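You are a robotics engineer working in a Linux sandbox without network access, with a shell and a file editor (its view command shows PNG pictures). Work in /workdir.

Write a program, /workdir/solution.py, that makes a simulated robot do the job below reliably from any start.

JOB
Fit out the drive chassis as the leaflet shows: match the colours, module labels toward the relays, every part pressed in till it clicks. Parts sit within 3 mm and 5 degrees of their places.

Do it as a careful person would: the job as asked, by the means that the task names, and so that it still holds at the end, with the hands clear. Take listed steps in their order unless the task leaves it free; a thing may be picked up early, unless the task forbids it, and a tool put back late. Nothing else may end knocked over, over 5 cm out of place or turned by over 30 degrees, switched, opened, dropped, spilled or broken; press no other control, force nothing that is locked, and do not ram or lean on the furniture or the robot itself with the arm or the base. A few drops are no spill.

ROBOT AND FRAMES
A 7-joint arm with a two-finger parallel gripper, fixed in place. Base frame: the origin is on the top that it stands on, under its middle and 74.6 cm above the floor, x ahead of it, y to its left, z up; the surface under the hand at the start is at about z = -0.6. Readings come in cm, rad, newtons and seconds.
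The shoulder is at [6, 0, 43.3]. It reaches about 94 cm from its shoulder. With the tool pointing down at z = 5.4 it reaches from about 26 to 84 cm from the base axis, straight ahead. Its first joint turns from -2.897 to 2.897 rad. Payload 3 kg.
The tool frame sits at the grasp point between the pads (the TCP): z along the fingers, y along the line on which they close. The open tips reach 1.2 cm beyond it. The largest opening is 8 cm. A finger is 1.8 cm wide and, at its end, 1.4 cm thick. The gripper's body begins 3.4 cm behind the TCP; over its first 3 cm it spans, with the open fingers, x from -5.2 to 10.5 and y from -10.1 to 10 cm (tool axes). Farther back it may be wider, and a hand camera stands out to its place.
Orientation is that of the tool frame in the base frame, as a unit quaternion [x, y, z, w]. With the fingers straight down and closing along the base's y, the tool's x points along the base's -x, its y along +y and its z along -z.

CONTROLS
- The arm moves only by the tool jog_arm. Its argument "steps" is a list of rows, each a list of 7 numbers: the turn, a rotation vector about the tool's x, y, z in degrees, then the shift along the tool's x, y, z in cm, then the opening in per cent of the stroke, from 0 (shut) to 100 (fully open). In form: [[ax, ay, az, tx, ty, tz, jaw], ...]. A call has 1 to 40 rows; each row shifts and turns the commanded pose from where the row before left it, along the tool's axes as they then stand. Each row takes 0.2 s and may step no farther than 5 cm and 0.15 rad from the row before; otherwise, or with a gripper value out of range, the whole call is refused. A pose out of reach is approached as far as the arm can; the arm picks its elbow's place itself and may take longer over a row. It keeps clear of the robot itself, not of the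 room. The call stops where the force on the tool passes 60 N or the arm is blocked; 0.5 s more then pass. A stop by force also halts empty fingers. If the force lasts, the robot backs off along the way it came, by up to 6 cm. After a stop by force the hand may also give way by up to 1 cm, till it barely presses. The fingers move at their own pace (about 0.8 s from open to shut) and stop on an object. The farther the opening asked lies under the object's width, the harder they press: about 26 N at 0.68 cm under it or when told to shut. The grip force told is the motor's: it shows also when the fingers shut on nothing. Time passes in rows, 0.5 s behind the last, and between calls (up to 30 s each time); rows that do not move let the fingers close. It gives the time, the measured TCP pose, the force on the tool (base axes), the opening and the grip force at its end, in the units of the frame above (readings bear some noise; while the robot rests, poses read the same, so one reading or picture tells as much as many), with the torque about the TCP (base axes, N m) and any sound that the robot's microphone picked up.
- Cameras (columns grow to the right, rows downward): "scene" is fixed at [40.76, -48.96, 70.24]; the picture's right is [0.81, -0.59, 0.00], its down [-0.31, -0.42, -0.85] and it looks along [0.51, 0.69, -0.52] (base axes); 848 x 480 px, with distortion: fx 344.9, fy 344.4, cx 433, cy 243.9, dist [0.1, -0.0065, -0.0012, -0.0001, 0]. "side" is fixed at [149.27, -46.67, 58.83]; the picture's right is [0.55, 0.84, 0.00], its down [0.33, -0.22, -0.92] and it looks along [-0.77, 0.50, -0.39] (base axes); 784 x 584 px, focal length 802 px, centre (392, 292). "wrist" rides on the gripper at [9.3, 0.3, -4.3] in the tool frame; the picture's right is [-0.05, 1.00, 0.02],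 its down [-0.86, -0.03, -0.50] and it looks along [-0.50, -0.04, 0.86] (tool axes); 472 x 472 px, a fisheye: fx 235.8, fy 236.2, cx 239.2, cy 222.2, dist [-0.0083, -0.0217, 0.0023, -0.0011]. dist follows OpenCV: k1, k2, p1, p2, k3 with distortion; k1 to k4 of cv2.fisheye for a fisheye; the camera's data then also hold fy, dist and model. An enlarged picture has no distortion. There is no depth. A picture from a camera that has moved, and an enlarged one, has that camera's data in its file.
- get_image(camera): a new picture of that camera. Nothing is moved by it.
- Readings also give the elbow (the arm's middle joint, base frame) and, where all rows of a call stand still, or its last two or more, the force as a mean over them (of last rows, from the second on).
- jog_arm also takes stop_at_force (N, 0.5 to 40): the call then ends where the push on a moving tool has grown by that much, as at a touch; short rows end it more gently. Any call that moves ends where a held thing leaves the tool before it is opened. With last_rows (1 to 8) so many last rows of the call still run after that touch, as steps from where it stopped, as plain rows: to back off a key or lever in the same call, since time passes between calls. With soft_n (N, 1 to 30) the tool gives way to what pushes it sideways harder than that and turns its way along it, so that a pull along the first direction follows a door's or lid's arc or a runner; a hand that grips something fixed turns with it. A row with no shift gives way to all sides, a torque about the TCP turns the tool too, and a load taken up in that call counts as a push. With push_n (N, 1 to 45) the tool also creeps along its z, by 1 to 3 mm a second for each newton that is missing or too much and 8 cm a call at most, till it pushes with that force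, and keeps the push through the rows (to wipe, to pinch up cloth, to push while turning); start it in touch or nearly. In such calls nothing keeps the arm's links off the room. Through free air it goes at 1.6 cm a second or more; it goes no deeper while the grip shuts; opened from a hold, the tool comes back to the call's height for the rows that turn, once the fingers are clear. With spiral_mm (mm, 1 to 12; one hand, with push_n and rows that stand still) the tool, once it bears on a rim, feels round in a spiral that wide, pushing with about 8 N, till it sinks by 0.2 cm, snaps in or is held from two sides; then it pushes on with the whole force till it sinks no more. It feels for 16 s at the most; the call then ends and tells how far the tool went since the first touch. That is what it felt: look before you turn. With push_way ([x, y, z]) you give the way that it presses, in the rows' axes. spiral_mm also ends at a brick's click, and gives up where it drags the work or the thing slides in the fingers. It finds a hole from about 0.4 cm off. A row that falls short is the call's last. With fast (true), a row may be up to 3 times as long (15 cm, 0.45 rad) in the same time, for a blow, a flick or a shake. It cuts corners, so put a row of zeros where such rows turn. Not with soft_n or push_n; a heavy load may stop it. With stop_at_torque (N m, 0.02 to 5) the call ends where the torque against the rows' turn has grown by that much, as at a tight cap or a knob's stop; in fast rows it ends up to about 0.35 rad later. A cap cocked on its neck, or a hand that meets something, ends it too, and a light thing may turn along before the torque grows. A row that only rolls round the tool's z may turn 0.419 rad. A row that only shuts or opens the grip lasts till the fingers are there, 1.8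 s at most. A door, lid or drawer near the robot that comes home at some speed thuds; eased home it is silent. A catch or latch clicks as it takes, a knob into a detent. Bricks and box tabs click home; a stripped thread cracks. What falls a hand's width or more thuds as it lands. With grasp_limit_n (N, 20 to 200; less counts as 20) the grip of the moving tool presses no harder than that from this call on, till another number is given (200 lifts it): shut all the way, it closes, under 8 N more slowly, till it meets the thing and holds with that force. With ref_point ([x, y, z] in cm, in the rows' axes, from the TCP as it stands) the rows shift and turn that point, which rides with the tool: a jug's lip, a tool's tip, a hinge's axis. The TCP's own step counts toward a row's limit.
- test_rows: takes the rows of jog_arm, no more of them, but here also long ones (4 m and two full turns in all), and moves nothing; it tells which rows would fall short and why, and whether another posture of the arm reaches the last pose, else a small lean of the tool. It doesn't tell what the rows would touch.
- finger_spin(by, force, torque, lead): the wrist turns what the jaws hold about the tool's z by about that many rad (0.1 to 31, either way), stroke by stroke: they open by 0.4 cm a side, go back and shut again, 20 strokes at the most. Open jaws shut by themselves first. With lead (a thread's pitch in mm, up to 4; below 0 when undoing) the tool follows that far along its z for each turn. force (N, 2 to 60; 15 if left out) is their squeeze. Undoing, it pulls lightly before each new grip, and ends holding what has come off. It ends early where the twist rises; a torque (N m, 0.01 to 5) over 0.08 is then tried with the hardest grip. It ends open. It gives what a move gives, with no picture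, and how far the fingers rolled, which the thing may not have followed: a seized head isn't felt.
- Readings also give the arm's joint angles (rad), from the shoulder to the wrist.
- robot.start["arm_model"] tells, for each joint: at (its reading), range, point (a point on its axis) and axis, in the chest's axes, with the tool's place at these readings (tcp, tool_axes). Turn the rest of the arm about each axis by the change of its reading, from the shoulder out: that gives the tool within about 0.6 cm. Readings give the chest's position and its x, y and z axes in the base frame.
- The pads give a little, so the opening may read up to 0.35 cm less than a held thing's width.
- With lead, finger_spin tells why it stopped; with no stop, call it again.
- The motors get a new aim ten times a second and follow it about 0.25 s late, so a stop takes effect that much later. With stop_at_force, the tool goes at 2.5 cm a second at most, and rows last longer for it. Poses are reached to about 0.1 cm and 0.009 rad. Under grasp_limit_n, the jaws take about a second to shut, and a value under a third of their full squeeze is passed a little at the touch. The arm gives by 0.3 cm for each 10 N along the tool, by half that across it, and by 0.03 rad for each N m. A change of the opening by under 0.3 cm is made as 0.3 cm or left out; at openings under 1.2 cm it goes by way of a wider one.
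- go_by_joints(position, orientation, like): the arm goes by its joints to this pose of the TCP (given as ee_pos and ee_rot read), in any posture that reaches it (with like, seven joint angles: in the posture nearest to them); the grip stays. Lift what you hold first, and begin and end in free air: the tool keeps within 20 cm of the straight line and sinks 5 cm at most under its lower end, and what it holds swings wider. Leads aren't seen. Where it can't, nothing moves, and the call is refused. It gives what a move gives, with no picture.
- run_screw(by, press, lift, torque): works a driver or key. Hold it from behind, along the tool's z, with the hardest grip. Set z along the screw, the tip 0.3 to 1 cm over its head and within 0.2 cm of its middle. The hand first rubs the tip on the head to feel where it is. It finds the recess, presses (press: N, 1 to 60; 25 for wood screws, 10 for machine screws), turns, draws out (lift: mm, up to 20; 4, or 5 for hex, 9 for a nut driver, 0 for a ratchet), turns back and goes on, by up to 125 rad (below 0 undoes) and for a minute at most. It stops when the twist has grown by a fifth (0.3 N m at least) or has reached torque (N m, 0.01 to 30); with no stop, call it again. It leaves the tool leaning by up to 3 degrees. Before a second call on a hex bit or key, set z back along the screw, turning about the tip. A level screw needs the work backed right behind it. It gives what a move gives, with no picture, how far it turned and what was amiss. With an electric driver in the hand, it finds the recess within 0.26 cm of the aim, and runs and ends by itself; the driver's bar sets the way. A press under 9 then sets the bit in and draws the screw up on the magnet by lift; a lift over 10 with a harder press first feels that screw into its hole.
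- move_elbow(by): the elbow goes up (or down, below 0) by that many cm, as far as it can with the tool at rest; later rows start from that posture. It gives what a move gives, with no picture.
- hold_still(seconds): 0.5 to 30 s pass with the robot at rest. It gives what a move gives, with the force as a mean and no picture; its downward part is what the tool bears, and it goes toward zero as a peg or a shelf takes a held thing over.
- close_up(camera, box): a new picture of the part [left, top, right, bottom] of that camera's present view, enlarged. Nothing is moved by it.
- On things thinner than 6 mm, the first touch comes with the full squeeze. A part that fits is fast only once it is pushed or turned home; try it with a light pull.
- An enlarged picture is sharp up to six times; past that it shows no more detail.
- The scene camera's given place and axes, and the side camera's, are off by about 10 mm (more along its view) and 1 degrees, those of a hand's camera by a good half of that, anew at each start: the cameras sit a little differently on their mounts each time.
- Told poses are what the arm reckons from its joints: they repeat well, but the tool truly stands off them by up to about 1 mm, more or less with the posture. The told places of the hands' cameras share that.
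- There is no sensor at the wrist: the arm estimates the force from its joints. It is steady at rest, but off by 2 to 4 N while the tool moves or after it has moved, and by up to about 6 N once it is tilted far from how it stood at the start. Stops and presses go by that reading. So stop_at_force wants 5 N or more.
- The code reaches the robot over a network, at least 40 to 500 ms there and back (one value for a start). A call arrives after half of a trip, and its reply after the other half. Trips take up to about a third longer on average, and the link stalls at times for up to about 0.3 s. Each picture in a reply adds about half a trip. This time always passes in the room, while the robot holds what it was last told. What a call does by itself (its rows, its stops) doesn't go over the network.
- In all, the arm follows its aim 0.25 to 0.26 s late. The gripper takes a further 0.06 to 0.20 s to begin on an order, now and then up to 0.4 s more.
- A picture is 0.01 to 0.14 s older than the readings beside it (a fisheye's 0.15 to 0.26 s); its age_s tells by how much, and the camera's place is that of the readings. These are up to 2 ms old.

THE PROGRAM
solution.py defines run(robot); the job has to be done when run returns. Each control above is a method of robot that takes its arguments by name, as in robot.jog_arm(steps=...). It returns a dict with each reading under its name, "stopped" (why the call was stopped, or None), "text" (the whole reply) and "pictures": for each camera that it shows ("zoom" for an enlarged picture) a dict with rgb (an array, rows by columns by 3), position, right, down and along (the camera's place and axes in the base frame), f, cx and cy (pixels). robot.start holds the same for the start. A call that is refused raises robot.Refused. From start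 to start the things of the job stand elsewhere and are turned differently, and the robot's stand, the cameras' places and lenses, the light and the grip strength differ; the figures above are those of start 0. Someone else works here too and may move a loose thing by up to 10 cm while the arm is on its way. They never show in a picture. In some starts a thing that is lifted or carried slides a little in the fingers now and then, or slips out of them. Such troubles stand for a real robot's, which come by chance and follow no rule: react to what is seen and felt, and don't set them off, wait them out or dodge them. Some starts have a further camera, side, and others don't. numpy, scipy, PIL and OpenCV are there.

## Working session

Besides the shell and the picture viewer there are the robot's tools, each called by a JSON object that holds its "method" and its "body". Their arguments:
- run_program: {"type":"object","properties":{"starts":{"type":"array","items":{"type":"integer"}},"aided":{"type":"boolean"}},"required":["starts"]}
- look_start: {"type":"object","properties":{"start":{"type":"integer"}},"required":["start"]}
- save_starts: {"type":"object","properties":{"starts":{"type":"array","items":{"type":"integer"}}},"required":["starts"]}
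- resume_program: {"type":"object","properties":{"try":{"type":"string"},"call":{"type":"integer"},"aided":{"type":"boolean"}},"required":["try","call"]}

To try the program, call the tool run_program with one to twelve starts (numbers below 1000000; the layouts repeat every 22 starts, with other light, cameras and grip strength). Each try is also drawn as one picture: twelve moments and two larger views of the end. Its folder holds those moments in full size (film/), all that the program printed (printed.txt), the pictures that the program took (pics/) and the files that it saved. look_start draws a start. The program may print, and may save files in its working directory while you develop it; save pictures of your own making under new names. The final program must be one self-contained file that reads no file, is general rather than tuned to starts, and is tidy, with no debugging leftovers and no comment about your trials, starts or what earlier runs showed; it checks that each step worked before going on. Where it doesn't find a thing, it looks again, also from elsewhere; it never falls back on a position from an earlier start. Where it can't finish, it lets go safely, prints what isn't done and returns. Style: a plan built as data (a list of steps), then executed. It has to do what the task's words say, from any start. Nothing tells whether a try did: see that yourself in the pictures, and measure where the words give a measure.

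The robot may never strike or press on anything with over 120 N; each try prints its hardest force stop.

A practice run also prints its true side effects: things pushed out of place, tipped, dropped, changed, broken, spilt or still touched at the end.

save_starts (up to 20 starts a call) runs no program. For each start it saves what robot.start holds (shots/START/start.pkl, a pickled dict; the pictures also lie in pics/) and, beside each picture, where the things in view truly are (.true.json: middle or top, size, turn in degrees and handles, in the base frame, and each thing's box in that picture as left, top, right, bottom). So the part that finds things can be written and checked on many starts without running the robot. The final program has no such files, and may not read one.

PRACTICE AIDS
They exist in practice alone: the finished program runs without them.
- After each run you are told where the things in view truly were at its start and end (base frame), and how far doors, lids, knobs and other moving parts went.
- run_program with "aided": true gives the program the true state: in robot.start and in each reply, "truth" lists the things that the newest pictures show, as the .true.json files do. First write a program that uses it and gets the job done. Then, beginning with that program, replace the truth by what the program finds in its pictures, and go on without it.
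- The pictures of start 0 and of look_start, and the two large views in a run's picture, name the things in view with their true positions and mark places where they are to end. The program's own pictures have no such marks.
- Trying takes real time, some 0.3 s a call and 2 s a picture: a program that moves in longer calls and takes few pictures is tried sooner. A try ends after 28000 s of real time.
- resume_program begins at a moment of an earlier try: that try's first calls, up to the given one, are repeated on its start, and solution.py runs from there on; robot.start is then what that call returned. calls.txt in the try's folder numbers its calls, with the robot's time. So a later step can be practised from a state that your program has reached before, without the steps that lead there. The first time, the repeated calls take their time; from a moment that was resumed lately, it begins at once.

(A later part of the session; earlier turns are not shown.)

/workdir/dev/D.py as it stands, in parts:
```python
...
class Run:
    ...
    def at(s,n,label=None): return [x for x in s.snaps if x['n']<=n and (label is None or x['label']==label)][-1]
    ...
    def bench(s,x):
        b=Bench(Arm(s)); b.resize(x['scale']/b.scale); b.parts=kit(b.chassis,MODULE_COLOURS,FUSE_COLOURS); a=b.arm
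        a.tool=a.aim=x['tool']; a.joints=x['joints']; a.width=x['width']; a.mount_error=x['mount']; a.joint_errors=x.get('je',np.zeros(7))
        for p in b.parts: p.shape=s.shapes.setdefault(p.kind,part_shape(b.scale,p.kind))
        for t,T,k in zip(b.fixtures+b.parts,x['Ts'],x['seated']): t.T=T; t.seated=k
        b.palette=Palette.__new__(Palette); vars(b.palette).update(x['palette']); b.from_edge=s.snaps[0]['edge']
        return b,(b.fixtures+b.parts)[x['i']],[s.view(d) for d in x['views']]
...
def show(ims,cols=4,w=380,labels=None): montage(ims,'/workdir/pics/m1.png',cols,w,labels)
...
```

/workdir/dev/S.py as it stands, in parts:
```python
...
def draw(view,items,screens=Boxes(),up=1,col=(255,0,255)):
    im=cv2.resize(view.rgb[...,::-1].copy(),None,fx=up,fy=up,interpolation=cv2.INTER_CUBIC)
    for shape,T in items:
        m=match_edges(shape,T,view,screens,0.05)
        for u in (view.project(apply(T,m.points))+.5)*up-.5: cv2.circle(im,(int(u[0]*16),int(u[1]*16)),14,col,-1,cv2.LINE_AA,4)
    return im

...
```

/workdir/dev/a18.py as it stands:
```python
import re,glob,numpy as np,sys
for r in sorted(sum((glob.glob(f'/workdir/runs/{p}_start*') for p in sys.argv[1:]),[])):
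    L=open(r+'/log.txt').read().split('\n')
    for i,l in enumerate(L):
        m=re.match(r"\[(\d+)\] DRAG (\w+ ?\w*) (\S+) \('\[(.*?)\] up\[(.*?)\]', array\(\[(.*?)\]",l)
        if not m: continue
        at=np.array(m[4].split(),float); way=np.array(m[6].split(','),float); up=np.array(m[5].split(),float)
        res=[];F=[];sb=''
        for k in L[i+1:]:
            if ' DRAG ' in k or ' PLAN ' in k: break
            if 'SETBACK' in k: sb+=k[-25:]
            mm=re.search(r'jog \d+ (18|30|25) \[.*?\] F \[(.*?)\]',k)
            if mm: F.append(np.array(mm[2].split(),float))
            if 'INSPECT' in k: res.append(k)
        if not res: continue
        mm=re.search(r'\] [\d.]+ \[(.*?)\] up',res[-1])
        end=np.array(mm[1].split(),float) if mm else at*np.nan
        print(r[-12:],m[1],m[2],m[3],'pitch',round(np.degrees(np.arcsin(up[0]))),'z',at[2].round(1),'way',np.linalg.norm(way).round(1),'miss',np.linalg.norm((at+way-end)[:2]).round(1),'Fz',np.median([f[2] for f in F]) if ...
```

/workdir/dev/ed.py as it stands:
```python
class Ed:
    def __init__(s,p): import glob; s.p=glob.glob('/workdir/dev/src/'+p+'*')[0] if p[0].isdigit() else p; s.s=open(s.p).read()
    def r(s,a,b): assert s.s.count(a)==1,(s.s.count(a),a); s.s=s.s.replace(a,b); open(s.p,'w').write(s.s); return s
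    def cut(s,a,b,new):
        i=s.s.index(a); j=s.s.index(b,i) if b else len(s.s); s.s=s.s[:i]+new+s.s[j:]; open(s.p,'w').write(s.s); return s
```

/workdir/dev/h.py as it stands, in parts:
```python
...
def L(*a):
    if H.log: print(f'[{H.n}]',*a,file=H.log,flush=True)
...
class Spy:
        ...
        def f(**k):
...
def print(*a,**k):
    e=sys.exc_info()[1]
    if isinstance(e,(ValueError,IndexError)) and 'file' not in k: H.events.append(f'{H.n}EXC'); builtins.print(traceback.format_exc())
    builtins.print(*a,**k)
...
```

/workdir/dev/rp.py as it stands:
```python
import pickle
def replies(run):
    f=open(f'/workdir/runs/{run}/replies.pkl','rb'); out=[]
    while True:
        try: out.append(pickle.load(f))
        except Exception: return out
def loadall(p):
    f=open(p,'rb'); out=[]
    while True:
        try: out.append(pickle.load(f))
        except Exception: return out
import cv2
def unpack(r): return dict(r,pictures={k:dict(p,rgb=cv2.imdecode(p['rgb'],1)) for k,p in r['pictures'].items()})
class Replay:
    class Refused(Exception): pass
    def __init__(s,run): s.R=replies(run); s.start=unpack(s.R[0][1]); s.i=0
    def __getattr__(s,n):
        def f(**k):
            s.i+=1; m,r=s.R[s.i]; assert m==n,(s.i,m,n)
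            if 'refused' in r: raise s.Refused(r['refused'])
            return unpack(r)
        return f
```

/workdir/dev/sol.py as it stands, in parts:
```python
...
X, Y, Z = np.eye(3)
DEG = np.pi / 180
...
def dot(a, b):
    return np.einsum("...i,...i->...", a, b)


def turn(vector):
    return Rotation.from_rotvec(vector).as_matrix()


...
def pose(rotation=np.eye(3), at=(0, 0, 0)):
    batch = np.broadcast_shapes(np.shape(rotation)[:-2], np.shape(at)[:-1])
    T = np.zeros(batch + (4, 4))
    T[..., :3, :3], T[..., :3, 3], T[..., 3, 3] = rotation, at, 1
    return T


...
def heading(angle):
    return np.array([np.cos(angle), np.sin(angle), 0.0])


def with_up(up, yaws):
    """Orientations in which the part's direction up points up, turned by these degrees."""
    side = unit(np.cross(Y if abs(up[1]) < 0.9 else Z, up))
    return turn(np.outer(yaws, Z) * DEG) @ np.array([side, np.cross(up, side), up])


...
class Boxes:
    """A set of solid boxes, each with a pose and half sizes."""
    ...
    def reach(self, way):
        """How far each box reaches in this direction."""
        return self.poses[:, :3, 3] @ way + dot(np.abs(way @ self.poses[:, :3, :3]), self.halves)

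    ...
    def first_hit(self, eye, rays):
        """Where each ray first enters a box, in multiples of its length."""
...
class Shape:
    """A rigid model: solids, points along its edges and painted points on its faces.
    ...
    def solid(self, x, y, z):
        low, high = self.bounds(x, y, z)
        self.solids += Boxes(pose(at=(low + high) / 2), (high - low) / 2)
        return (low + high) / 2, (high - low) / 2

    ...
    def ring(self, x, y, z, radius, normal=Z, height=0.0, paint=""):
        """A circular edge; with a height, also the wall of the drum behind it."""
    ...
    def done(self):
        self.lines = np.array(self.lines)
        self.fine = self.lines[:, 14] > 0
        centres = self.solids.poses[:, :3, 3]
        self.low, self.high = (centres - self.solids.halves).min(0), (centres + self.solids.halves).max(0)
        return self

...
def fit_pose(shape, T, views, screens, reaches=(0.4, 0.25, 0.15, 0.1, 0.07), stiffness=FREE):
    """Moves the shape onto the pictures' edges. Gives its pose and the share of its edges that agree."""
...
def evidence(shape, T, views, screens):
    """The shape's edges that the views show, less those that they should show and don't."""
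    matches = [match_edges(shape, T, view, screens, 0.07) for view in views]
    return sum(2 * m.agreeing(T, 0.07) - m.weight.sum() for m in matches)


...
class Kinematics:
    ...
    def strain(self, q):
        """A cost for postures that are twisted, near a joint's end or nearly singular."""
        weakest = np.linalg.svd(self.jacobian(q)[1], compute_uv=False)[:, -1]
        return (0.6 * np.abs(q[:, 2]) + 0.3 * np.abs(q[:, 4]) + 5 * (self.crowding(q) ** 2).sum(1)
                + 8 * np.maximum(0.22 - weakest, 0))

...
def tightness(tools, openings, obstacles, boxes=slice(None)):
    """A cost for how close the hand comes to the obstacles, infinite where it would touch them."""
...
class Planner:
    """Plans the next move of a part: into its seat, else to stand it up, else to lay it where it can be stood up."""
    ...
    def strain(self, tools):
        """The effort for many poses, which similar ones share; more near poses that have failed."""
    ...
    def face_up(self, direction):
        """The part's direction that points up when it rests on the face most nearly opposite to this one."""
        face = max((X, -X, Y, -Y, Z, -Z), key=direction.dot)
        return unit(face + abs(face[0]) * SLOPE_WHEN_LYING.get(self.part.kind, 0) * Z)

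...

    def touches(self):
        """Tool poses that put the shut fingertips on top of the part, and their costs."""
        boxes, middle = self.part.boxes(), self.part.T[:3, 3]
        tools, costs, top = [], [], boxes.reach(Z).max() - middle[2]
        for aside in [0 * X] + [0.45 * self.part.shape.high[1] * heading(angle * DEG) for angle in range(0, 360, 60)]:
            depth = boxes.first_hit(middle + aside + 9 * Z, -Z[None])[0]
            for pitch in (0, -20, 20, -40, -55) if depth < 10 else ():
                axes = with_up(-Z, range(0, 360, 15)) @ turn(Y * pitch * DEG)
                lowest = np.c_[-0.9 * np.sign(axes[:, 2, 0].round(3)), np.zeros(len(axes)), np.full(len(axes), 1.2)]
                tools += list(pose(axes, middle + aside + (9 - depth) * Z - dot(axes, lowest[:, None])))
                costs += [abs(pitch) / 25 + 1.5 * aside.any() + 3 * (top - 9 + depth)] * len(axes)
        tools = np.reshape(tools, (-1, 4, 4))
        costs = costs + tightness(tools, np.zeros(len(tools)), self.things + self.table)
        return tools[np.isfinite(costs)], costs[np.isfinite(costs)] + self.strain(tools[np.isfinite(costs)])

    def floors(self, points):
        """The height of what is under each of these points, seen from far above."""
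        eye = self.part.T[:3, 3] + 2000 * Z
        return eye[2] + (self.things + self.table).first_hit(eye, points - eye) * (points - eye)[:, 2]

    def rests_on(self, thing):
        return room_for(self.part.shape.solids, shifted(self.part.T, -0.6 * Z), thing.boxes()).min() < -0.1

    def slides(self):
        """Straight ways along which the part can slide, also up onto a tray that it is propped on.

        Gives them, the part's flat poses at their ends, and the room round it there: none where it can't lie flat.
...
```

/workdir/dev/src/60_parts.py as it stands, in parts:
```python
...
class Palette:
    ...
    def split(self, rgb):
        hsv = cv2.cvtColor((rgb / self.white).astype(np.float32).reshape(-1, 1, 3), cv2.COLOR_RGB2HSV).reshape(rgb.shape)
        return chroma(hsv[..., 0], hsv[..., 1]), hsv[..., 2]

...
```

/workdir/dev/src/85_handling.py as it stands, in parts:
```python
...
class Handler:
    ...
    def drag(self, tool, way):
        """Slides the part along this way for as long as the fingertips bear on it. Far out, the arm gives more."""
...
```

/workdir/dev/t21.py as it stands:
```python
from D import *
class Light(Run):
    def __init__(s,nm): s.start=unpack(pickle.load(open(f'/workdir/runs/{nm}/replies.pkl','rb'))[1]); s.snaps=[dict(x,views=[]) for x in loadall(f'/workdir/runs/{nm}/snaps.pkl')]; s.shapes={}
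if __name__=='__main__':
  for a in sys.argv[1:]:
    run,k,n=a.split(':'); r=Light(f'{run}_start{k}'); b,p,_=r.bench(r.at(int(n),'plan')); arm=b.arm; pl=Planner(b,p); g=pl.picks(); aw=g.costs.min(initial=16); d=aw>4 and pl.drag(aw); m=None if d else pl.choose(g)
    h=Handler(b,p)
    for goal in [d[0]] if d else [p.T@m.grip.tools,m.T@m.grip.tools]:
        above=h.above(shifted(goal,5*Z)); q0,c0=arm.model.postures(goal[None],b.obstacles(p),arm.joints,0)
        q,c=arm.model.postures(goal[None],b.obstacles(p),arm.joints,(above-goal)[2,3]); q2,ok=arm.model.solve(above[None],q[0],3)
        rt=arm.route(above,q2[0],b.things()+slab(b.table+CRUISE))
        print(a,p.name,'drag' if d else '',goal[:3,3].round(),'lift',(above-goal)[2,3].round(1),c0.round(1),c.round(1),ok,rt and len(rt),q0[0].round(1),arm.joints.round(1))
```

```bash
cd /workdir/dev; python3 a18.py 018 020 022 023 | grep -v batt | awk '{k=substr($1,10)%22; $1="L"k; print}' | sed -E 's/ z [0-9.]+ way/ way/; s/Fz.*//' | awk '{printf "%s %s%s aw%s p%s w%s m%s\n",$1,substr($3,1,1),substr($4,1,3),$5,$7,$9,$11}' | sort -V | awk '{if($1!=p) printf "\n%s:",$1; p=$1; printf " %s/%s/%s",$2,$3,$4}'; echo; grep -h "PLAN.* z[+-]" ../runs/0{16,17,18,20,22,23}_*/log.txt | grep -v batt | wc -l; grep "PLAN.* z[+-]" ../runs/0{16,17,18,20,22,23}_*/log.txt | grep -v batt | cut -c9-110
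```

```text
L0: bfus/aw5.8/p0 bfus/aw6.0/p0 omod/aw4.1/p20 omod/aw4.3/p20 tplu/aw6.4/p0 tplu/aw6.4/p0 yplu/aw5.5/p0 yplu/aw5.6/p0
L2: rfus/aw9.0/p0 tplu/aw5.0/p20
L3: oplu/aw5.8/p0 rK2/aw16.0/p0 rK3/aw6.5/p-20 rfus/aw16.0/p-20
L4: bfus/aw10.8/p-20 bfus/aw11.0/p-20 rK1/aw5.6/p0 rK1/aw6.0/p0 rK1/aw6.0/p0 rK2/aw5.8/p0 rK2/aw6.2/p0 tmod/aw6.0/p20 wplu/aw5.4/p0
L6: oplu/aw5.4/p0 oplu/aw5.4/p0
L7: bfus/aw8.0/p0 bfus/aw8.1/p0 rK1/aw5.2/p0 rK2/aw5.2/p0 tplu/aw6.3/p0 tplu/aw6.4/p0 wplu/aw5.9/p0 wplu/aw6.7/p0
L8: rK2/aw7.0/p20 rfus/aw16.0/p-20
L9: bfus/aw16.0/p0 bfus/aw16.0/p0 rK1/awinf/p0 rK1/awinf/p0 rK1/awinf/p0 rK1/awinf/p0
L10: omod/aw4.5/p0 oplu/aw6.4/p0 oplu/aw16.0/p0 oplu/aw16.0/p0 rK1/aw5.1/p0 rK2/aw5.1/p0
L11: bfus/aw10.3/p20 bfus/aw16.0/p20 bfus/aw16.0/p20 bfus/awinf/p-20 bfus/awinf/p-20 bfus/awinf/p-20 rK1/aw5.4/p0 rK2/aw5.2/p0 rK2/aw5.5/p0 rK3/aw5.0/p0 rK3/aw5.0/p0 rK3/aw5.0/p0 rfus/aw4.2/p0 rfus/aw4.7/p20
L12: rK1/aw16.0/p20 rK1/aw16.0/p-20 rK1/aw16.0/p-20 rK1/aw16.0/p-20 rK2/aw5.0/p0 rK2/aw5.1/p0 rK2/aw5.1/p0 rK3/aw11.0/p0 rK3/aw11.2/p0 rK3/awinf/p0 rK3/awinf/p0 rK3/awinf/p0 rK3/awinf/p0 rK3/awinf/p0 rK3/awinf/p0
L13: rK1/aw5.5/p0 rK2/aw5.4/p0 rK3/aw5.5/p0 rK3/aw5.5/p0 rK3/aw5.5/p0 rfus/aw4.6/p0 rfus/aw6.1/p0
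L14: omod/aw5.0/p0 rK1/aw5.0/p0 rK1/aw5.0/p0 rfus/aw4.6/p0
L15: rK2/aw5.0/p-20 rK3/aw5.0/p-20
L16: bfus/aw16.0/p0 rK1/aw4.9/p0 rfus/aw9.0/p20 tplu/aw4.5/p0
L17: bfus/aw16.0/p0 omod/aw4.0/p0 wplu/aw8.4/p0 wplu/aw8.5/p0
L18: bfus/aw5.2/p0
L19: rK2/aw6.9/p0 rK2/aw7.2/p0 rK2/aw7.3/p0 wmod/aw6.7/p20 wmod/aw6.9/p20 wmod/aw6.9/p20 wmod/aw7.5/p20 wmod/aw7.8/p20 wmod/aw7.8/p20 wmod/aw8.1/p20 wmod/aw16.0/p20 wmod/aw16.0/p20 wmod/aw16.0/p20 wmod/aw16.0/p20 wmod/aw16.0/p20 wmod/aw16.0/p20 wmod/aw16.0/p20 wmod/aw16.0/p-20 wmod/aw16.0/p-20 wmod/aw16.0/p-20 wmod/awinf/p-40 wmod/awinf/p-40 wmod/awinf/p-40
L20: rK1/aw8.3/p-20
L21: bfus/aw16.0/p-20 bfus/aw16.0/p-20 rfus/aw16.0/p20 rfus/aw16.0/p20 rfus/awinf/p-20 rfus/awinf/p-20
53
016_start132/log.txt:[1301] PLAN relay K2 z+30/+30 o1.0 w4.06>lie:24 tcp[ 1.26  0.5  -0.01] to[ 51.   
016_start132/log.txt:[1453] PLAN red fuse z-4/+4 o1.0 w3.11>lie:26 tcp[ 1.17 -0.    0.  ] to[60.   -3.
016_start134/log.txt:[716] PLAN orange plug z+22/+0 o1.6 w2.68>lie:17 tcp[ 0.92 -0.    0.  ] to[57.  2
016_start134/log.txt:[907] PLAN relay K1 z-7/-7 o1.6 w4.15>lie:18 tcp[ 1.32 -0.04 -0.01] to[55.5  26.5
016_start135/log.txt:[182] PLAN relay K2 z-6/-7 o1.0 w3.96>lie:20 tcp[ 1.53  0.04 -0.01] to[-16.5   52
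016_start136/log.txt:[268] PLAN yellow plug z+0/+0 o1.6 w2.59>lie:21 tcp[0.91 0.52 0.  ] to[12.   58. 
016_start144/log.txt:[1109] PLAN orange plug z+23/+22 o1.6 w2.62>lie:20 tcp[1.09 0.64 0.  ] to[61.5  1
016_start151/log.txt:[196] PLAN relay K3 z+1/+0 o1.6 w4.06>lie:16 tcp[ 0.8  -0.   -0.01] to[30.   49. 
016_start153/log.txt:[520] PLAN white plug z+29/+30 o1.0 w2.50>lie:25 tcp[ 1.25 -0.15  0.  ] to[63.   
017_start135/log.txt:[182] PLAN relay K2 z-5/-7 o1.0 w3.96>lie:20 tcp[ 1.53  0.04 -0.01] to[-16.5   52
017_start143/log.txt:[1170] PLAN blue fuse z+3/-4 o1.6 w3.09>lie:26 tcp[ 1.16 -0.    0.  ] to[63.    8
017_start143/log.txt:[1182] PLAN blue fuse z-4/-4 o1.6 w3.09>lie:30 tcp[ 1.16 -0.    0.  ] to[63.    8
017_start143/log.txt:[1194] PLAN blue fuse z+4/-4 o1.6 w3.09>lie:34 tcp[ 1.16 -0.    0.  ] to[63.    8
017_start143/log.txt:[1206] PLAN blue fuse z+3/-4 o1.6 w3.09>lie:38 tcp[ 1.16 -0.    0.  ] to[63.    8
017_start143/log.txt:[1218] PLAN blue fuse z+4/-4 o1.6 w3.09>lie:42 tcp[ 1.16 -0.    0.  ] to[63.    8
017_start143/log.txt:[1230] PLAN blue fuse z+4/-4 o1.6 w3.09>lie:46 tcp[1.16 0.57 0.  ] to[63.    8.5 
017_start143/log.txt:[1242] PLAN blue fuse z+4/-4 o1.6 w3.09>lie:50 tcp[ 1.16 -0.    0.  ] to[63.    8
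017_start143/log.txt:[1254] PLAN blue fuse z+4/-4 o1.6 w3.09>lie:54 tcp[1.16 0.57 0.  ] to[63.    8.5 
017_start143/log.txt:[1266] PLAN blue fuse z+4/-4 o1.6 w3.09>lie:57 tcp[ 1.16 -0.    0.  ] to[63.    8
017_start143/log.txt:[1314] PLAN blue fuse z+4/-4 o1.6 w3.09>lie:26 tcp[ 1.16 -0.    0.  ] to[63.    8
017_start143/log.txt:[1326] PLAN blue fuse z+4/-4 o1.6 w3.09>lie:30 tcp[ 1.16 -0.    0.  ] to[63.    8
017_start143/log.txt:[1338] PLAN blue fuse z+4/-4 o1.6 w3.09>lie:34 tcp[ 1.16 -0.    0.  ] to[63.    8
017_start143/log.txt:[1350] PLAN blue fuse z+4/-4 o1.6 w3.09>lie:38 tcp[ 1.16 -0.    0.  ] to[63.    8
017_start143/log.txt:[1362] PLAN blue fuse z+3/-4 o1.6 w3.09>lie:42 tcp[ 1.16 -0.    0.  ] to[63.    8
017_start143/log.txt:[1374] PLAN blue fuse z+4/-4 o1.6 w3.09>lie:46 tcp[1.16 0.57 0.  ] to[63.    8.5 
017_start143/log.txt:[1386] PLAN blue fuse z+4/-4 o1.6 w3.09>lie:50 tcp[ 1.16 -0.    0.  ] to[63.    8
017_start143/log.txt:[1398] PLAN blue fuse z+4/-4 o1.6 w3.09>lie:53 tcp[ 1.16 -0.    0.  ] to[63.    8
017_start143/log.txt:[1410] PLAN blue fuse z+4/-4 o1.6 w3.09>lie:57 tcp[1.16 0.57 0.  ] to[63.    8.5 
017_start151/log.txt:[192] PLAN relay K3 z+2/+0 o1.6 w4.05>lie:16 tcp[ 0.8  -0.   -0.01] to[30.   49. 
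017_start152/log.txt:[920] PLAN relay K2 z+50/-37 o1.6 w4.11>lie:21 tcp[-1.    0.84 -0.01] to[ 61.5  -
018_start144/log.txt:[278] PLAN relay K1 z-2/+0 o1.6 w4.05>lie:17 tcp[ 1.05 -0.   -0.01] to[61.5 -8.  
018_start144/log.txt:[649] PLAN orange plug z+24/+22 o1.6 w2.62>lie:21 tcp[1.09 0.64 0.  ] to[60.   22
018_start151/log.txt:[193] PLAN relay K3 z+1/+0 o1.6 w4.06>lie:16 tcp[ 0.8  -0.   -0.01] to[30.   49. 
018_start151/log.txt:[1091] PLAN white module z+24/+45 o1.6 w6.02>lie:20 tcp[-0.78 -0.21 -0.  ] to[ 46
018_start153/log.txt:[488] PLAN white plug z+29/+30 o1.0 w2.50>lie:27 tcp[ 1.45 -0.15  0.  ] to[63.   
018_start154/log.txt:[1098] PLAN relay K3 z+37/+37 o1.0 w4.04>lie:24 tcp[ 1.24  0.47 -0.01] to[60.   -
018_start154/log.txt:[1240] PLAN red fuse z-4/+4 o1.6 w3.09>lie:26 tcp[ 1.16 -0.    0.  ] to[60.   -3.
018_start160/log.txt:[913] PLAN relay K2 z-6/-7 o1.6 w4.03>lie:18 tcp[ 0.8  -0.04 -0.01] to[63.    4. 
020_start166/log.txt:[624] PLAN orange plug z+29/+30 o1.6 w2.62>lie:20 tcp[1.08 0.68 0.  ] to[58.5  29
020_start173/log.txt:[212] PLAN relay K3 z+1/+0 o1.6 w4.05>lie:16 tcp[ 0.8  -0.   -0.01] to[30.   47.5
020_start174/log.txt:[838] PLAN relay K1 z-14/-15 o1.6 w4.10>lie:17 tcp[ 1.05  0.58 -0.01] to[ 61.5  -
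020_start175/log.txt:[502] PLAN white plug z+29/+30 o0.6 w2.51>lie:25 tcp[ 1.25 -0.15  0.  ] to[63.   
022_start176/log.txt:[1399] PLAN relay K2 z+30/+30 o1.0 w4.05>lie:24 tcp[ 1.26  0.5  -0.01] to[69.   -
022_start176/log.txt:[1482] PLAN relay K2 z-37/+52 o1.6 w4.05>lie:24 tcp[ 0.93  0.89 -0.01] to[51.   -
022_start176/log.txt:[1724] PLAN red fuse z-4/+4 o1.6 w3.10>lie:26 tcp[ 1.17 -0.    0.  ] to[69.   -8.
022_start178/log.txt:[1112] PLAN relay K2 z-7/-7 o1.6 w4.15>lie:20 tcp[ 1.32 -0.04 -0.01] to[55.5  26.
022_start180/log.txt:[865] PLAN yellow plug z+0/+0 o1.6 w2.59>lie:19 tcp[0.91 0.52 0.  ] to[58.5  -3.5
023_start182/log.txt:[868] PLAN relay K1 z-9/-7 o1.6 w4.02>lie:16 tcp[ 0.8  -0.04 -0.01] to[63.    4. 
023_start185/log.txt:[745] PLAN yellow plug z+18/-15 o1.6 w2.62>lie:18 tcp[ 1.11 -0.08 -0.  ] to[60.  
023_start188/log.txt:[761] PLAN orange plug z+24/+22 o1.6 w2.62>lie:20 tcp[1.09 0.64 0.  ] to[58.5  29
023_start195/log.txt:[201] PLAN relay K3 z+1/+0 o1.6 w4.05>lie:16 tcp[ 0.8  -0.   -0.01] to[31.5  49. 
023_start202/log.txt:[196] PLAN teal module z+12/+0 o1.6 w5.96>lie:17 tcp[0.86 0.79 0.  ] to[57.   -3.
023_start202/log.txt:[218] PLAN yellow plug z-1/+0 o1.6 w2.59>lie:21 tcp[0.91 0.52 0.  ] to[12.   58. 
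```

```bash
cd /workdir/dev; export OMP_NUM_THREADS=1 OPENBLAS_NUM_THREADS=1; python3 - <<'E'
from ed import Ed
Ed('80').cut('    def touches(self):','    def floors(self','''    def touches(self):
        """Tool poses that put the shut fingertips on top of the part, and their costs.

        The tips bear with their whole end or else with one corner, never with an edge laid across the part.
        """
        part, boxes = self.part, self.part.boxes()
        middle, normal = boxes.poses[0, :3, 3], part.T[:3, :3] @ nearest_face(part.T[2, :3])
        leans = [(0, 0), *itertools.product((-20, 20, -40, -55), (-12, 0, 12))]
        axes = np.concatenate([with_up(-Z, range(0, 360, 15)) @ turn(X * roll * DEG) @ turn(Y * pitch * DEG)
                               for pitch, roll in leans])
        slopes = (normal @ axes)[:, :2]
        corners = np.sign(slopes) * (np.abs(slopes).min(1, keepdims=True) > 0.15)
        usable = corners.any(1) | (np.abs(slopes).max(1) < 0.11)
        lowest = dot(axes, np.c_[corners * (-0.9, -1.3), np.full(len(axes), 1.2)][:, None])[usable]
        axes, tools, costs = axes[usable], [], []
        for aside in [0 * X] + [0.4 * part.shape.high[1] * heading(angle * DEG) for angle in range(0, 360, 60)]:
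            depth = boxes.first_hit(middle + aside + 9 * Z, -Z[None])[0]
            if depth < 10:
                point = middle + aside + (9 - depth) * Z
                tools += list(pose(axes, point - lowest))
                costs += list(5 * np.hypot(*axes[:, 2, :2].T) + 1.5 * aside.any() + 3 * (boxes.reach(Z).max() - point[2]))
        tools = np.reshape(tools, (-1, 4, 4))
        costs = costs + tightness(tools, np.zeros(len(tools)), self.things + self.table)
        return tools[np.isfinite(costs)], costs[np.isfinite(costs)] + self.strain(tools[np.isfinite(costs)])

''').r('''        face = max((X, -X, Y, -Y, Z, -Z), key=direction.dot)
''','''        face = nearest_face(direction)
''')
Ed('10').r('''def with_up(up, yaws):''','''def nearest_face(direction):
    return max((X, -X, Y, -Y, Z, -Z), key=direction.dot)


def with_up(up, yaws):''')
E
cat > t27.py <<'E'
from t21 import *
import glob,re
for d in sorted(sum((glob.glob(f'/workdir/runs/{a}_start*') for a in sys.argv[1:]),[])):
    r=None; k=int(d.split('start')[1])
    for l in open(d+'/log.txt'):
        m=re.match(r"\[(\d+)\] DRAG (\w+ ?\w*) (\S+) \('\[(.*?)\] up\[(.*?)\]', array\(\[(.*?)\]",l)
        if not m or abs(float(m[5].split()[0]))<.1 and 'modu' not in m[2] or 'batt' in m[2]: continue
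        r=r or Light(d.split('/')[-1])
        x=[x for x in r.snaps if x['n']==int(m[1]) and x['label']=='plan' and x['T'] is not None and np.linalg.norm(x['T'][:2,3]-np.array(m[4].split(),float)[:2])<4][-1]
        b,p,_=r.bench(x); pl=Planner(b,p); t0=time.time(); dr=pl.drag(float(m[3])); t0=time.time()-t0
        print(k,'L%d'%(k%22),m[1],p.kind,m[3],'was',np.array(m[6].split(','),float)[:2].round(1),'now',dr and (dr[1][:2].round(1).tolist(),np.degrees(np.arcsin(dr[0][2,:2])).round().tolist()),round(t0),flush=True)
E
python3 t27.py 020 > /tmp/a.txt & python3 t27.py 022 023 > /tmp/b.txt; wait; sort -k2,2V /tmp/a.txt /tmp/b.txt
```

```text
176 L0 344 module 4.1 was [5.9 1. ] now None 9
178 L2 916 plug 5.0 was [ 6.5 -3.8] now ([5.7, -4.8], [0.0, 0.0]) 2
179 L3 157 fuse 16.0 was [-4.4  0.8] now ([-4.4, 0.8], [20.0, 12.0]) 1
179 L3 217 relay 6.5 was [-10.3   1.8] now ([-10.3, 1.8], [-20.0, -12.0]) 1
180 L4 193 module 6.0 was [ 4.6 -3.9] now None 0
180 L4 2828 fuse 11.0 was [-4.6  3.9] now ([-5.2, 3.0], [-20.0, 12.0]) 2
202 L4 1484 fuse 10.8 was [-4.6  3.9] now ([-4.6, 3.9], [20.0, 12.0]) 2
184 L8 699 relay 7.0 was [ 5.8 -4.8] now ([5.7, -4.8], [-20.0, 12.0]) 0
184 L8 844 fuse 16.0 was [-1.3  7.4] now ([-1.3, 7.4], [-20.0, 12.0]) 0
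164 L10 166 module 4.5 was [4.5 0. ] now ([4.5, 0.0], [0.0, 0.0]) 2
165 L11 1111 fuse inf was [ 3.9 -2.2] now ([2.3, -1.9], [20.0, 12.0]) 1
165 L11 1138 fuse 16.0 was [2.9 3.4] now ([2.3, 3.9], [0.0, 0.0]) 1
187 L11 1182 fuse inf was [ 3.9 -2.2] now ([2.3, -1.9], [20.0, 12.0]) 1
187 L11 1216 fuse 16.0 was [2.9 3.4] now ([2.3, 3.9], [0.0, 0.0]) 1
166 L12 204 relay 16.0 was [5.9 1. ] now ([5.9, 1.0], [-20.0, 12.0]) 0
188 L12 195 relay 16.0 was [5.9 1. ] now ([5.9, 1.0], [-20.0, 12.0]) 0
188 L12 227 relay 16.0 was [5.6 2. ] now ([4.4, 0.8], [-20.0, 12.0]) 0
168 L14 239 module 5.0 was [3.  0.5] now ([3.0, 0.5], [0.0, 0.0]) 2
169 L15 979 relay 5.0 was [-3.8  6.5] now ([-3.7, 6.5], [-20.0, 12.0]) 0
191 L15 786 relay 5.0 was [-4.8  5.8] now ([-4.8, 5.7], [-20.0, 12.0]) 0
170 L16 921 fuse 9.0 was [-5.9  1. ] now ([-5.9, 1.0], [20.0, 12.0]) 1
173 L19 235 module inf was [-4.5 -7.8] now ([-3.1, -8.5], [-39.0, -12.0]) 2
173 L19 266 module 16.0 was [-10.3   1.8] now None 1
173 L19 290 module 16.0 was [-10.3   1.8] now ([-7.5, 0.0], [-20.0, -12.0]) 1
195 L19 225 module inf was [-4.5 -7.8] now ([-4.5, -7.8], [-39.0, -12.0]) 2
195 L19 265 module 16.0 was [-9.  0.] now None 1
195 L19 291 module 16.0 was [-11.8   2.1] now ([-7.4, -1.3], [-20.0, -12.0]) 1
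174 L20 815 relay 8.3 was [-7.7  9.2] now ([-7.7, 9.2], [-20.0, 12.0]) 1
175 L21 1097 fuse 16.0 was [-3.1  8.5] now ([-3.1, 8.5], [-20.0, 12.0]) 1
175 L21 199 fuse inf was [ 0.8 -4.4] now ([0.8, -4.4], [-20.0, -12.0]) 0
175 L21 223 fuse 16.0 was [4.2 1.5] now ([4.2, 1.5], [20.0, 12.0]) 1
```

```bash
cd /workdir/dev; export OMP_NUM_THREADS=1 OPENBLAS_NUM_THREADS=1; python3 - <<'E'
from ed import Ed
Ed('80').r('''        corners = np.sign(slopes) * (np.abs(slopes).min(1, keepdims=True) > 0.15)
        usable = corners.any(1) | (np.abs(slopes).max(1) < 0.11)
''','''        corners = np.sign(slopes) * (np.abs(slopes) > 0.13)
        usable = corners.all(1) | ~corners.any(1) | (part.kind == "module")
''').r("The tips bear with their whole end or else with one corner, never with an edge laid across the part.","On a small part they bear with their whole end or with one corner; an edge laid across it can catch.")
E
python3 t27.py 020 | grep modu > /tmp/a.txt & python3 t27.py 022 023 | grep modu > /tmp/b.txt; wait; sort -k2,2V /tmp/a.txt /tmp/b.txt
grep -n "PLAN\|DRAG\|SETB\|INSPECT" ../runs/023_start187/log.txt | awk -F'[][]' '$2>1380 && $2<1700' | cut -d: -f2- | sed 's/  */ /g' | cut -c1-140
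```

```text
176 L0 344 module 4.1 was [5.9 1. ] now None 11
180 L4 193 module 6.0 was [ 4.6 -3.9] now None 0
164 L10 166 module 4.5 was [4.5 0. ] now ([4.5, 0.0], [0.0, 0.0]) 3
168 L14 239 module 5.0 was [3.  0.5] now ([3.0, 0.5], [0.0, 0.0]) 3
173 L19 235 module inf was [-4.5 -7.8] now ([-3.1, -8.5], [-39.0, -12.0]) 3
173 L19 266 module 16.0 was [-10.3   1.8] now None 1
173 L19 290 module 16.0 was [-10.3   1.8] now ([-7.5, 0.0], [-20.0, -12.0]) 2
195 L19 225 module inf was [-4.5 -7.8] now ([-4.5, -7.8], [-39.0, -12.0]) 2
195 L19 265 module 16.0 was [-9.  0.] now None 1
195 L19 291 module 16.0 was [-11.8   2.1] now ([-7.4, -1.3], [-20.0, -12.0]) 2
[1413] INSPECT battery [20. 53.5 2.25] 0.97 [20.1 53.6 1.94] up[ 1. -0.02 -0. ]
[1413] DRAG battery 5.1 ('[20.1 53.6 3.95] up[ 0. 0. -1.]', array([-9.09, -5.25, 0. ]))
[1419] SETBACK it has moved
[1438] INSPECT battery [20.12 53.79 2.15] 0.88 [20.06 53.69 1.98] up[1. 0.02 0.05]
[1438] DRAG battery 5.3 ('[20.06 53.69 3.99] up[ 0. 0. -1.]', array([-9.09, -5.25, 0. ]))
[1471] INSPECT battery [15.56 51.08 1.37] 0.89 [18.24 52.46 2.03] up[-0. 1. -0.07]
[1471] DRAG battery 5.3 ('[18.24 52.46 4.04] up[ 0. 0. -1.]', array([-11.82, 2.08, 0. ]))
[1475] SETBACK it has moved
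[1491] INSPECT battery [18.29 52.5 2.04] 0.86 [18.23 52.47 1.95] up[-0.01 -1. 0.04]
[1491] DRAG battery 16.0 ('[18.23 52.47 3.96] up[ 0. 0. -1.]', array([-11.82, 2.08, 0. ]))
[1520] INSPECT battery [16.28 52.65 1.83] 0.92 [17.13 52.52 1.91] up[ 0.01 1. -0.03]
[1520] DRAG battery 5.2 ('[17.13 52.52 3.92] up[ 0. 0. -1.]', array([-6. , 10.39, 0. ]))
[1526] SETBACK it has moved
[1544] INSPECT battery [17.17 52.52 1.97] 0.89 [17.13 52.51 1.92] up[-0. 1. -0.02]
[1544] DRAG battery 5.1 ('[17.13 52.51 3.93] up[ 0. 0. -1.]', array([-6. , 10.39, 0. ]))
[1548] SETBACK it has moved
[1564] INSPECT battery [17.16 52.5 1.99] 0.87 [17.14 52.5 1.96] up[ 1. 0. -0.03]
[1564] DRAG battery 5.1 ('[17.14 52.5 3.97] up[ 0. 0. -1.]', array([-6. , 10.39, 0. ]))
[1568] SETBACK it has moved
[1584] INSPECT battery [17.18 52.51 1.99] 0.87 [17.14 52.52 1.97] up[ 1. 0. -0.03]
[1584] DRAG battery 5.1 ('[17.14 52.52 3.98] up[ 0. 0. -1.]', array([-6. , 10.39, 0. ]))
[1590] SETBACK it has moved
[1608] INSPECT battery [17.16 52.51 1.97] 0.87 [17.14 52.51 1.95] up[-0.01 1. -0.02]
[1608] DRAG battery 5.0 None
[1608] PLAN battery z-1/+0 o1.6 w3.18>lie:37 tcp[0. 0.89 0.05] to[24. 56.5 1.99] 1932
[1614] SETBACK it has moved
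[1632] INSPECT battery [17.19 52.55 2.04] 0.87 [17.14 52.51 1.92] up[-0.01 1. -0.02]
[1632] DRAG battery 5.1 ('[17.14 52.51 3.93] up[ 0. 0. -1.]', array([-6. , 10.39, 0. ]))
[1636] SETBACK it has moved
[1652] INSPECT battery [17.16 52.51 1.99] 0.9 [17.16 52.52 1.99] up[ 1. 0. -0.03]
[1652] DRAG battery 5.1 ('[17.16 52.52 4. ] up[ 0. 0. -1.]', array([-6. , 10.39, 0. ]))
[1658] SETBACK it has moved
[1676] INSPECT battery [17.17 52.5 1.94] 0.88 [17.12 52.5 1.91] up[ 1. 0.01 -0.02]
[1676] DRAG battery 5.2 ('[17.12 52.5 3.92] up[ 0. 0. -1.]', array([-6. , 10.39, 0. ]))
[1680] SETBACK it has moved
[1696] INSPECT battery [17.16 52.52 2. ] 0.87 [17.13 52.5 1.9 ] up[ 1. 0. -0.03]
```

```bash
cd /workdir/dev; export OMP_NUM_THREADS=1 OPENBLAS_NUM_THREADS=1; python3 - <<'E'
from ed import Ed
Ed('80').r('''        axes, tools, costs = axes[usable], [], []
''','''        axes, tools, costs = axes[usable], [], []
        leaning = (2.4 if part.kind == "module" else 7.0) * np.hypot(*axes[:, 2, :2].T)
''').r("list(5 * np.hypot(*axes[:, 2, :2].T) + 1.5","list(leaning + 1.5")
E
python3 - <<'E'
from D import *
r=Run('023_start187'); keep=[x for x in r.snaps if 1400<x['n']<2300 and x['i']==17 and x['label'] in('inspect','sight','plan','measure')]
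need={d['n'] for x in keep for d in x['views']}|{0}
pickle.dump(([(k,rep if i in need else {}) for i,(k,rep) in enumerate(r.R)],[dict(r.snaps[0],views=[])]+keep),open('/workdir/dev/b187.pkl','wb'))
ims=[]
for n in (1413,1471,1520,1608):
    b,p,vs=r.bench(r.at(n,'inspect')); ims+=[v.rgb[...,::-1] for v in vs[:2]]
show(ims,4,330)
E
```

```text
(no output)
```

View /workdir/pics/m1.png

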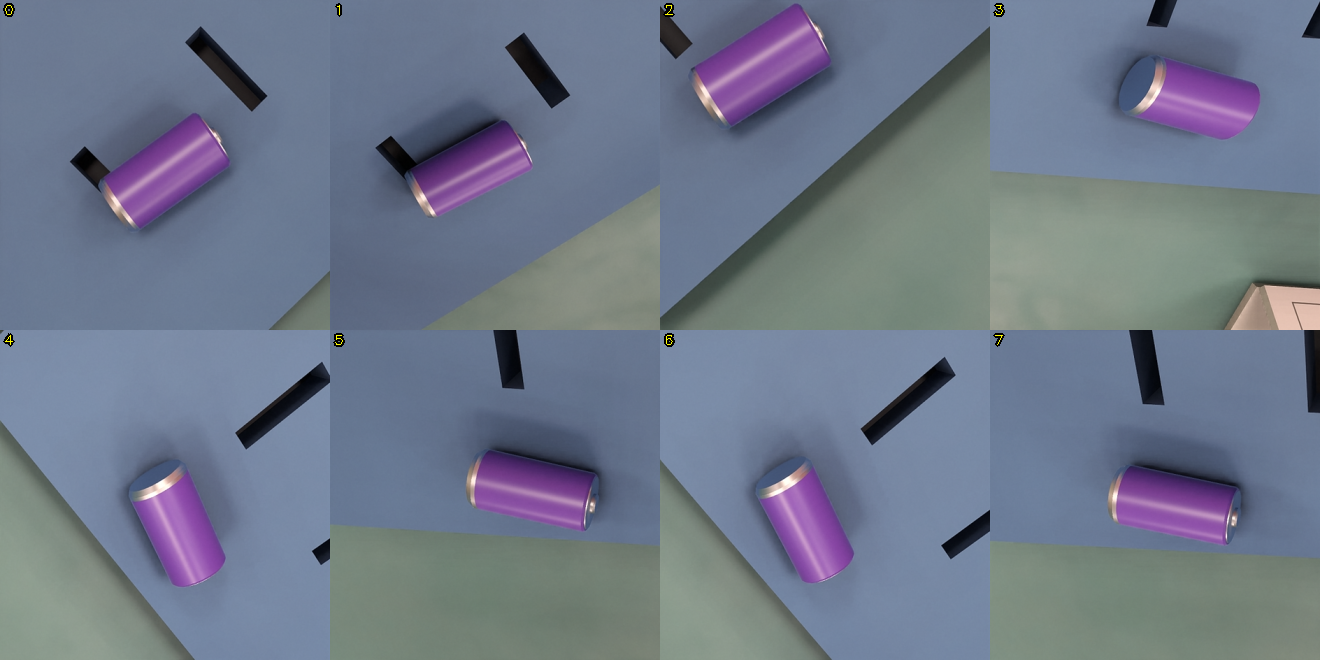

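```bash
cd /workdir/dev; export OMP_NUM_THREADS=1 OPENBLAS_NUM_THREADS=1; cat > t31.py <<'E'
from D import *
r=Run('/workdir/dev/b187.pkl')
def mk(s,band=-1.4,low=-1.68,rl=0.8,top=1.54,rt=0.84,R=0.84):
    sh=Shape(s,0.15)
    for x, y, lo in ((1.25, 1.25, -0.5), (1.25, 1.25, -1.6), (1.68, 0.6, -1.6), (0.6, 1.68, -1.6)): sh.solid(x, y, (lo, 1.7))
    sh.ring(0,0,top,R,Z,top-band,'body'); sh.ring(0,0,band,R,-Z); sh.ring(0,0,low,rl,-Z); sh.ring(0,0,1.7,0.28)
    sh.done(); L=sh.lines; k=np.abs(L[:,2]-band*s)<1e-6; L[k,6:9]=L[k,9:12]
    return sh
cases=[]
for n in (1413,1438,1471,1491,1520,1608,1696):
    b,p,vs=r.bench(r.at(n,'inspect')); T=r.at(n,'plan')['T']; sh=mk(b.scale)
    fs=[fit_pose(sh,T@pose(turn(X*a)),vs,Boxes()) for a in (0,np.pi)]; print(n,[round(f[1],2) for f in fs],[round(evidence(sh,f[0],vs,Boxes())) for f in fs])
    cases.append((vs,max(fs,key=lambda f:f[1])[0]))
base=dict(band=-1.4,low=-1.68,rl=0.8,top=1.54,R=0.84)
for it in range(2):
  for k in base:
    res={}
    for d in np.arange(-2,3)*(0.06 if k in('band','low','top') else 0.025):
        sh=mk(b.scale,**{**base,k:base[k]+d}); res[round(base[k]+d,3)]=np.mean([fit_pose(sh,T,vs,Boxes(),(0.1,0.07,0.04))[1] for vs,T in cases])
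    base[k]=max(res,key=res.get)
    if it: print(k,{float(a):round(float(c),2) for a,c in res.items()})
sh=mk(b.scale,**base); show([draw(v,[(sh,fit_pose(sh,T,vs,Boxes(),(0.1,0.07))[0])]) for vs,T in cases[2:6:2] for v in vs[:2]],4,360)
E
python3 t31.py
```

```text
1413 [np.float64(0.77), np.float64(0.94)] [90, 135]
1438 [np.float64(0.92), np.float64(0.7)] [145, 75]
1471 [np.float64(0.92), np.float64(0.68)] [148, 74]
1491 [np.float64(0.72), np.float64(0.87)] [84, 137]
1520 [np.float64(0.9), np.float64(0.73)] [142, 85]
1608 [np.float64(0.92), np.float64(0.76)] [153, 100]
1696 [np.float64(0.93), np.float64(0.77)] [156, 99]
band {-1.52: 0.87, -1.46: 0.86, -1.4: 0.89, -1.34: 0.76, -1.28: 0.77}
low {-1.8: 0.75, -1.74: 0.77, -1.68: 0.89, -1.62: 0.86, -1.56: 0.79}
rl {0.7: 0.86, 0.725: 0.89, 0.75: 0.89, 0.775: 0.86, 0.8: 0.85}
top {1.42: 0.8, 1.48: 0.83, 1.54: 0.89, 1.6: 0.83, 1.66: 0.78}
R {0.79: 0.76, 0.815: 0.68, 0.84: 0.89, 0.865: 0.86, 0.89: 0.62}
```

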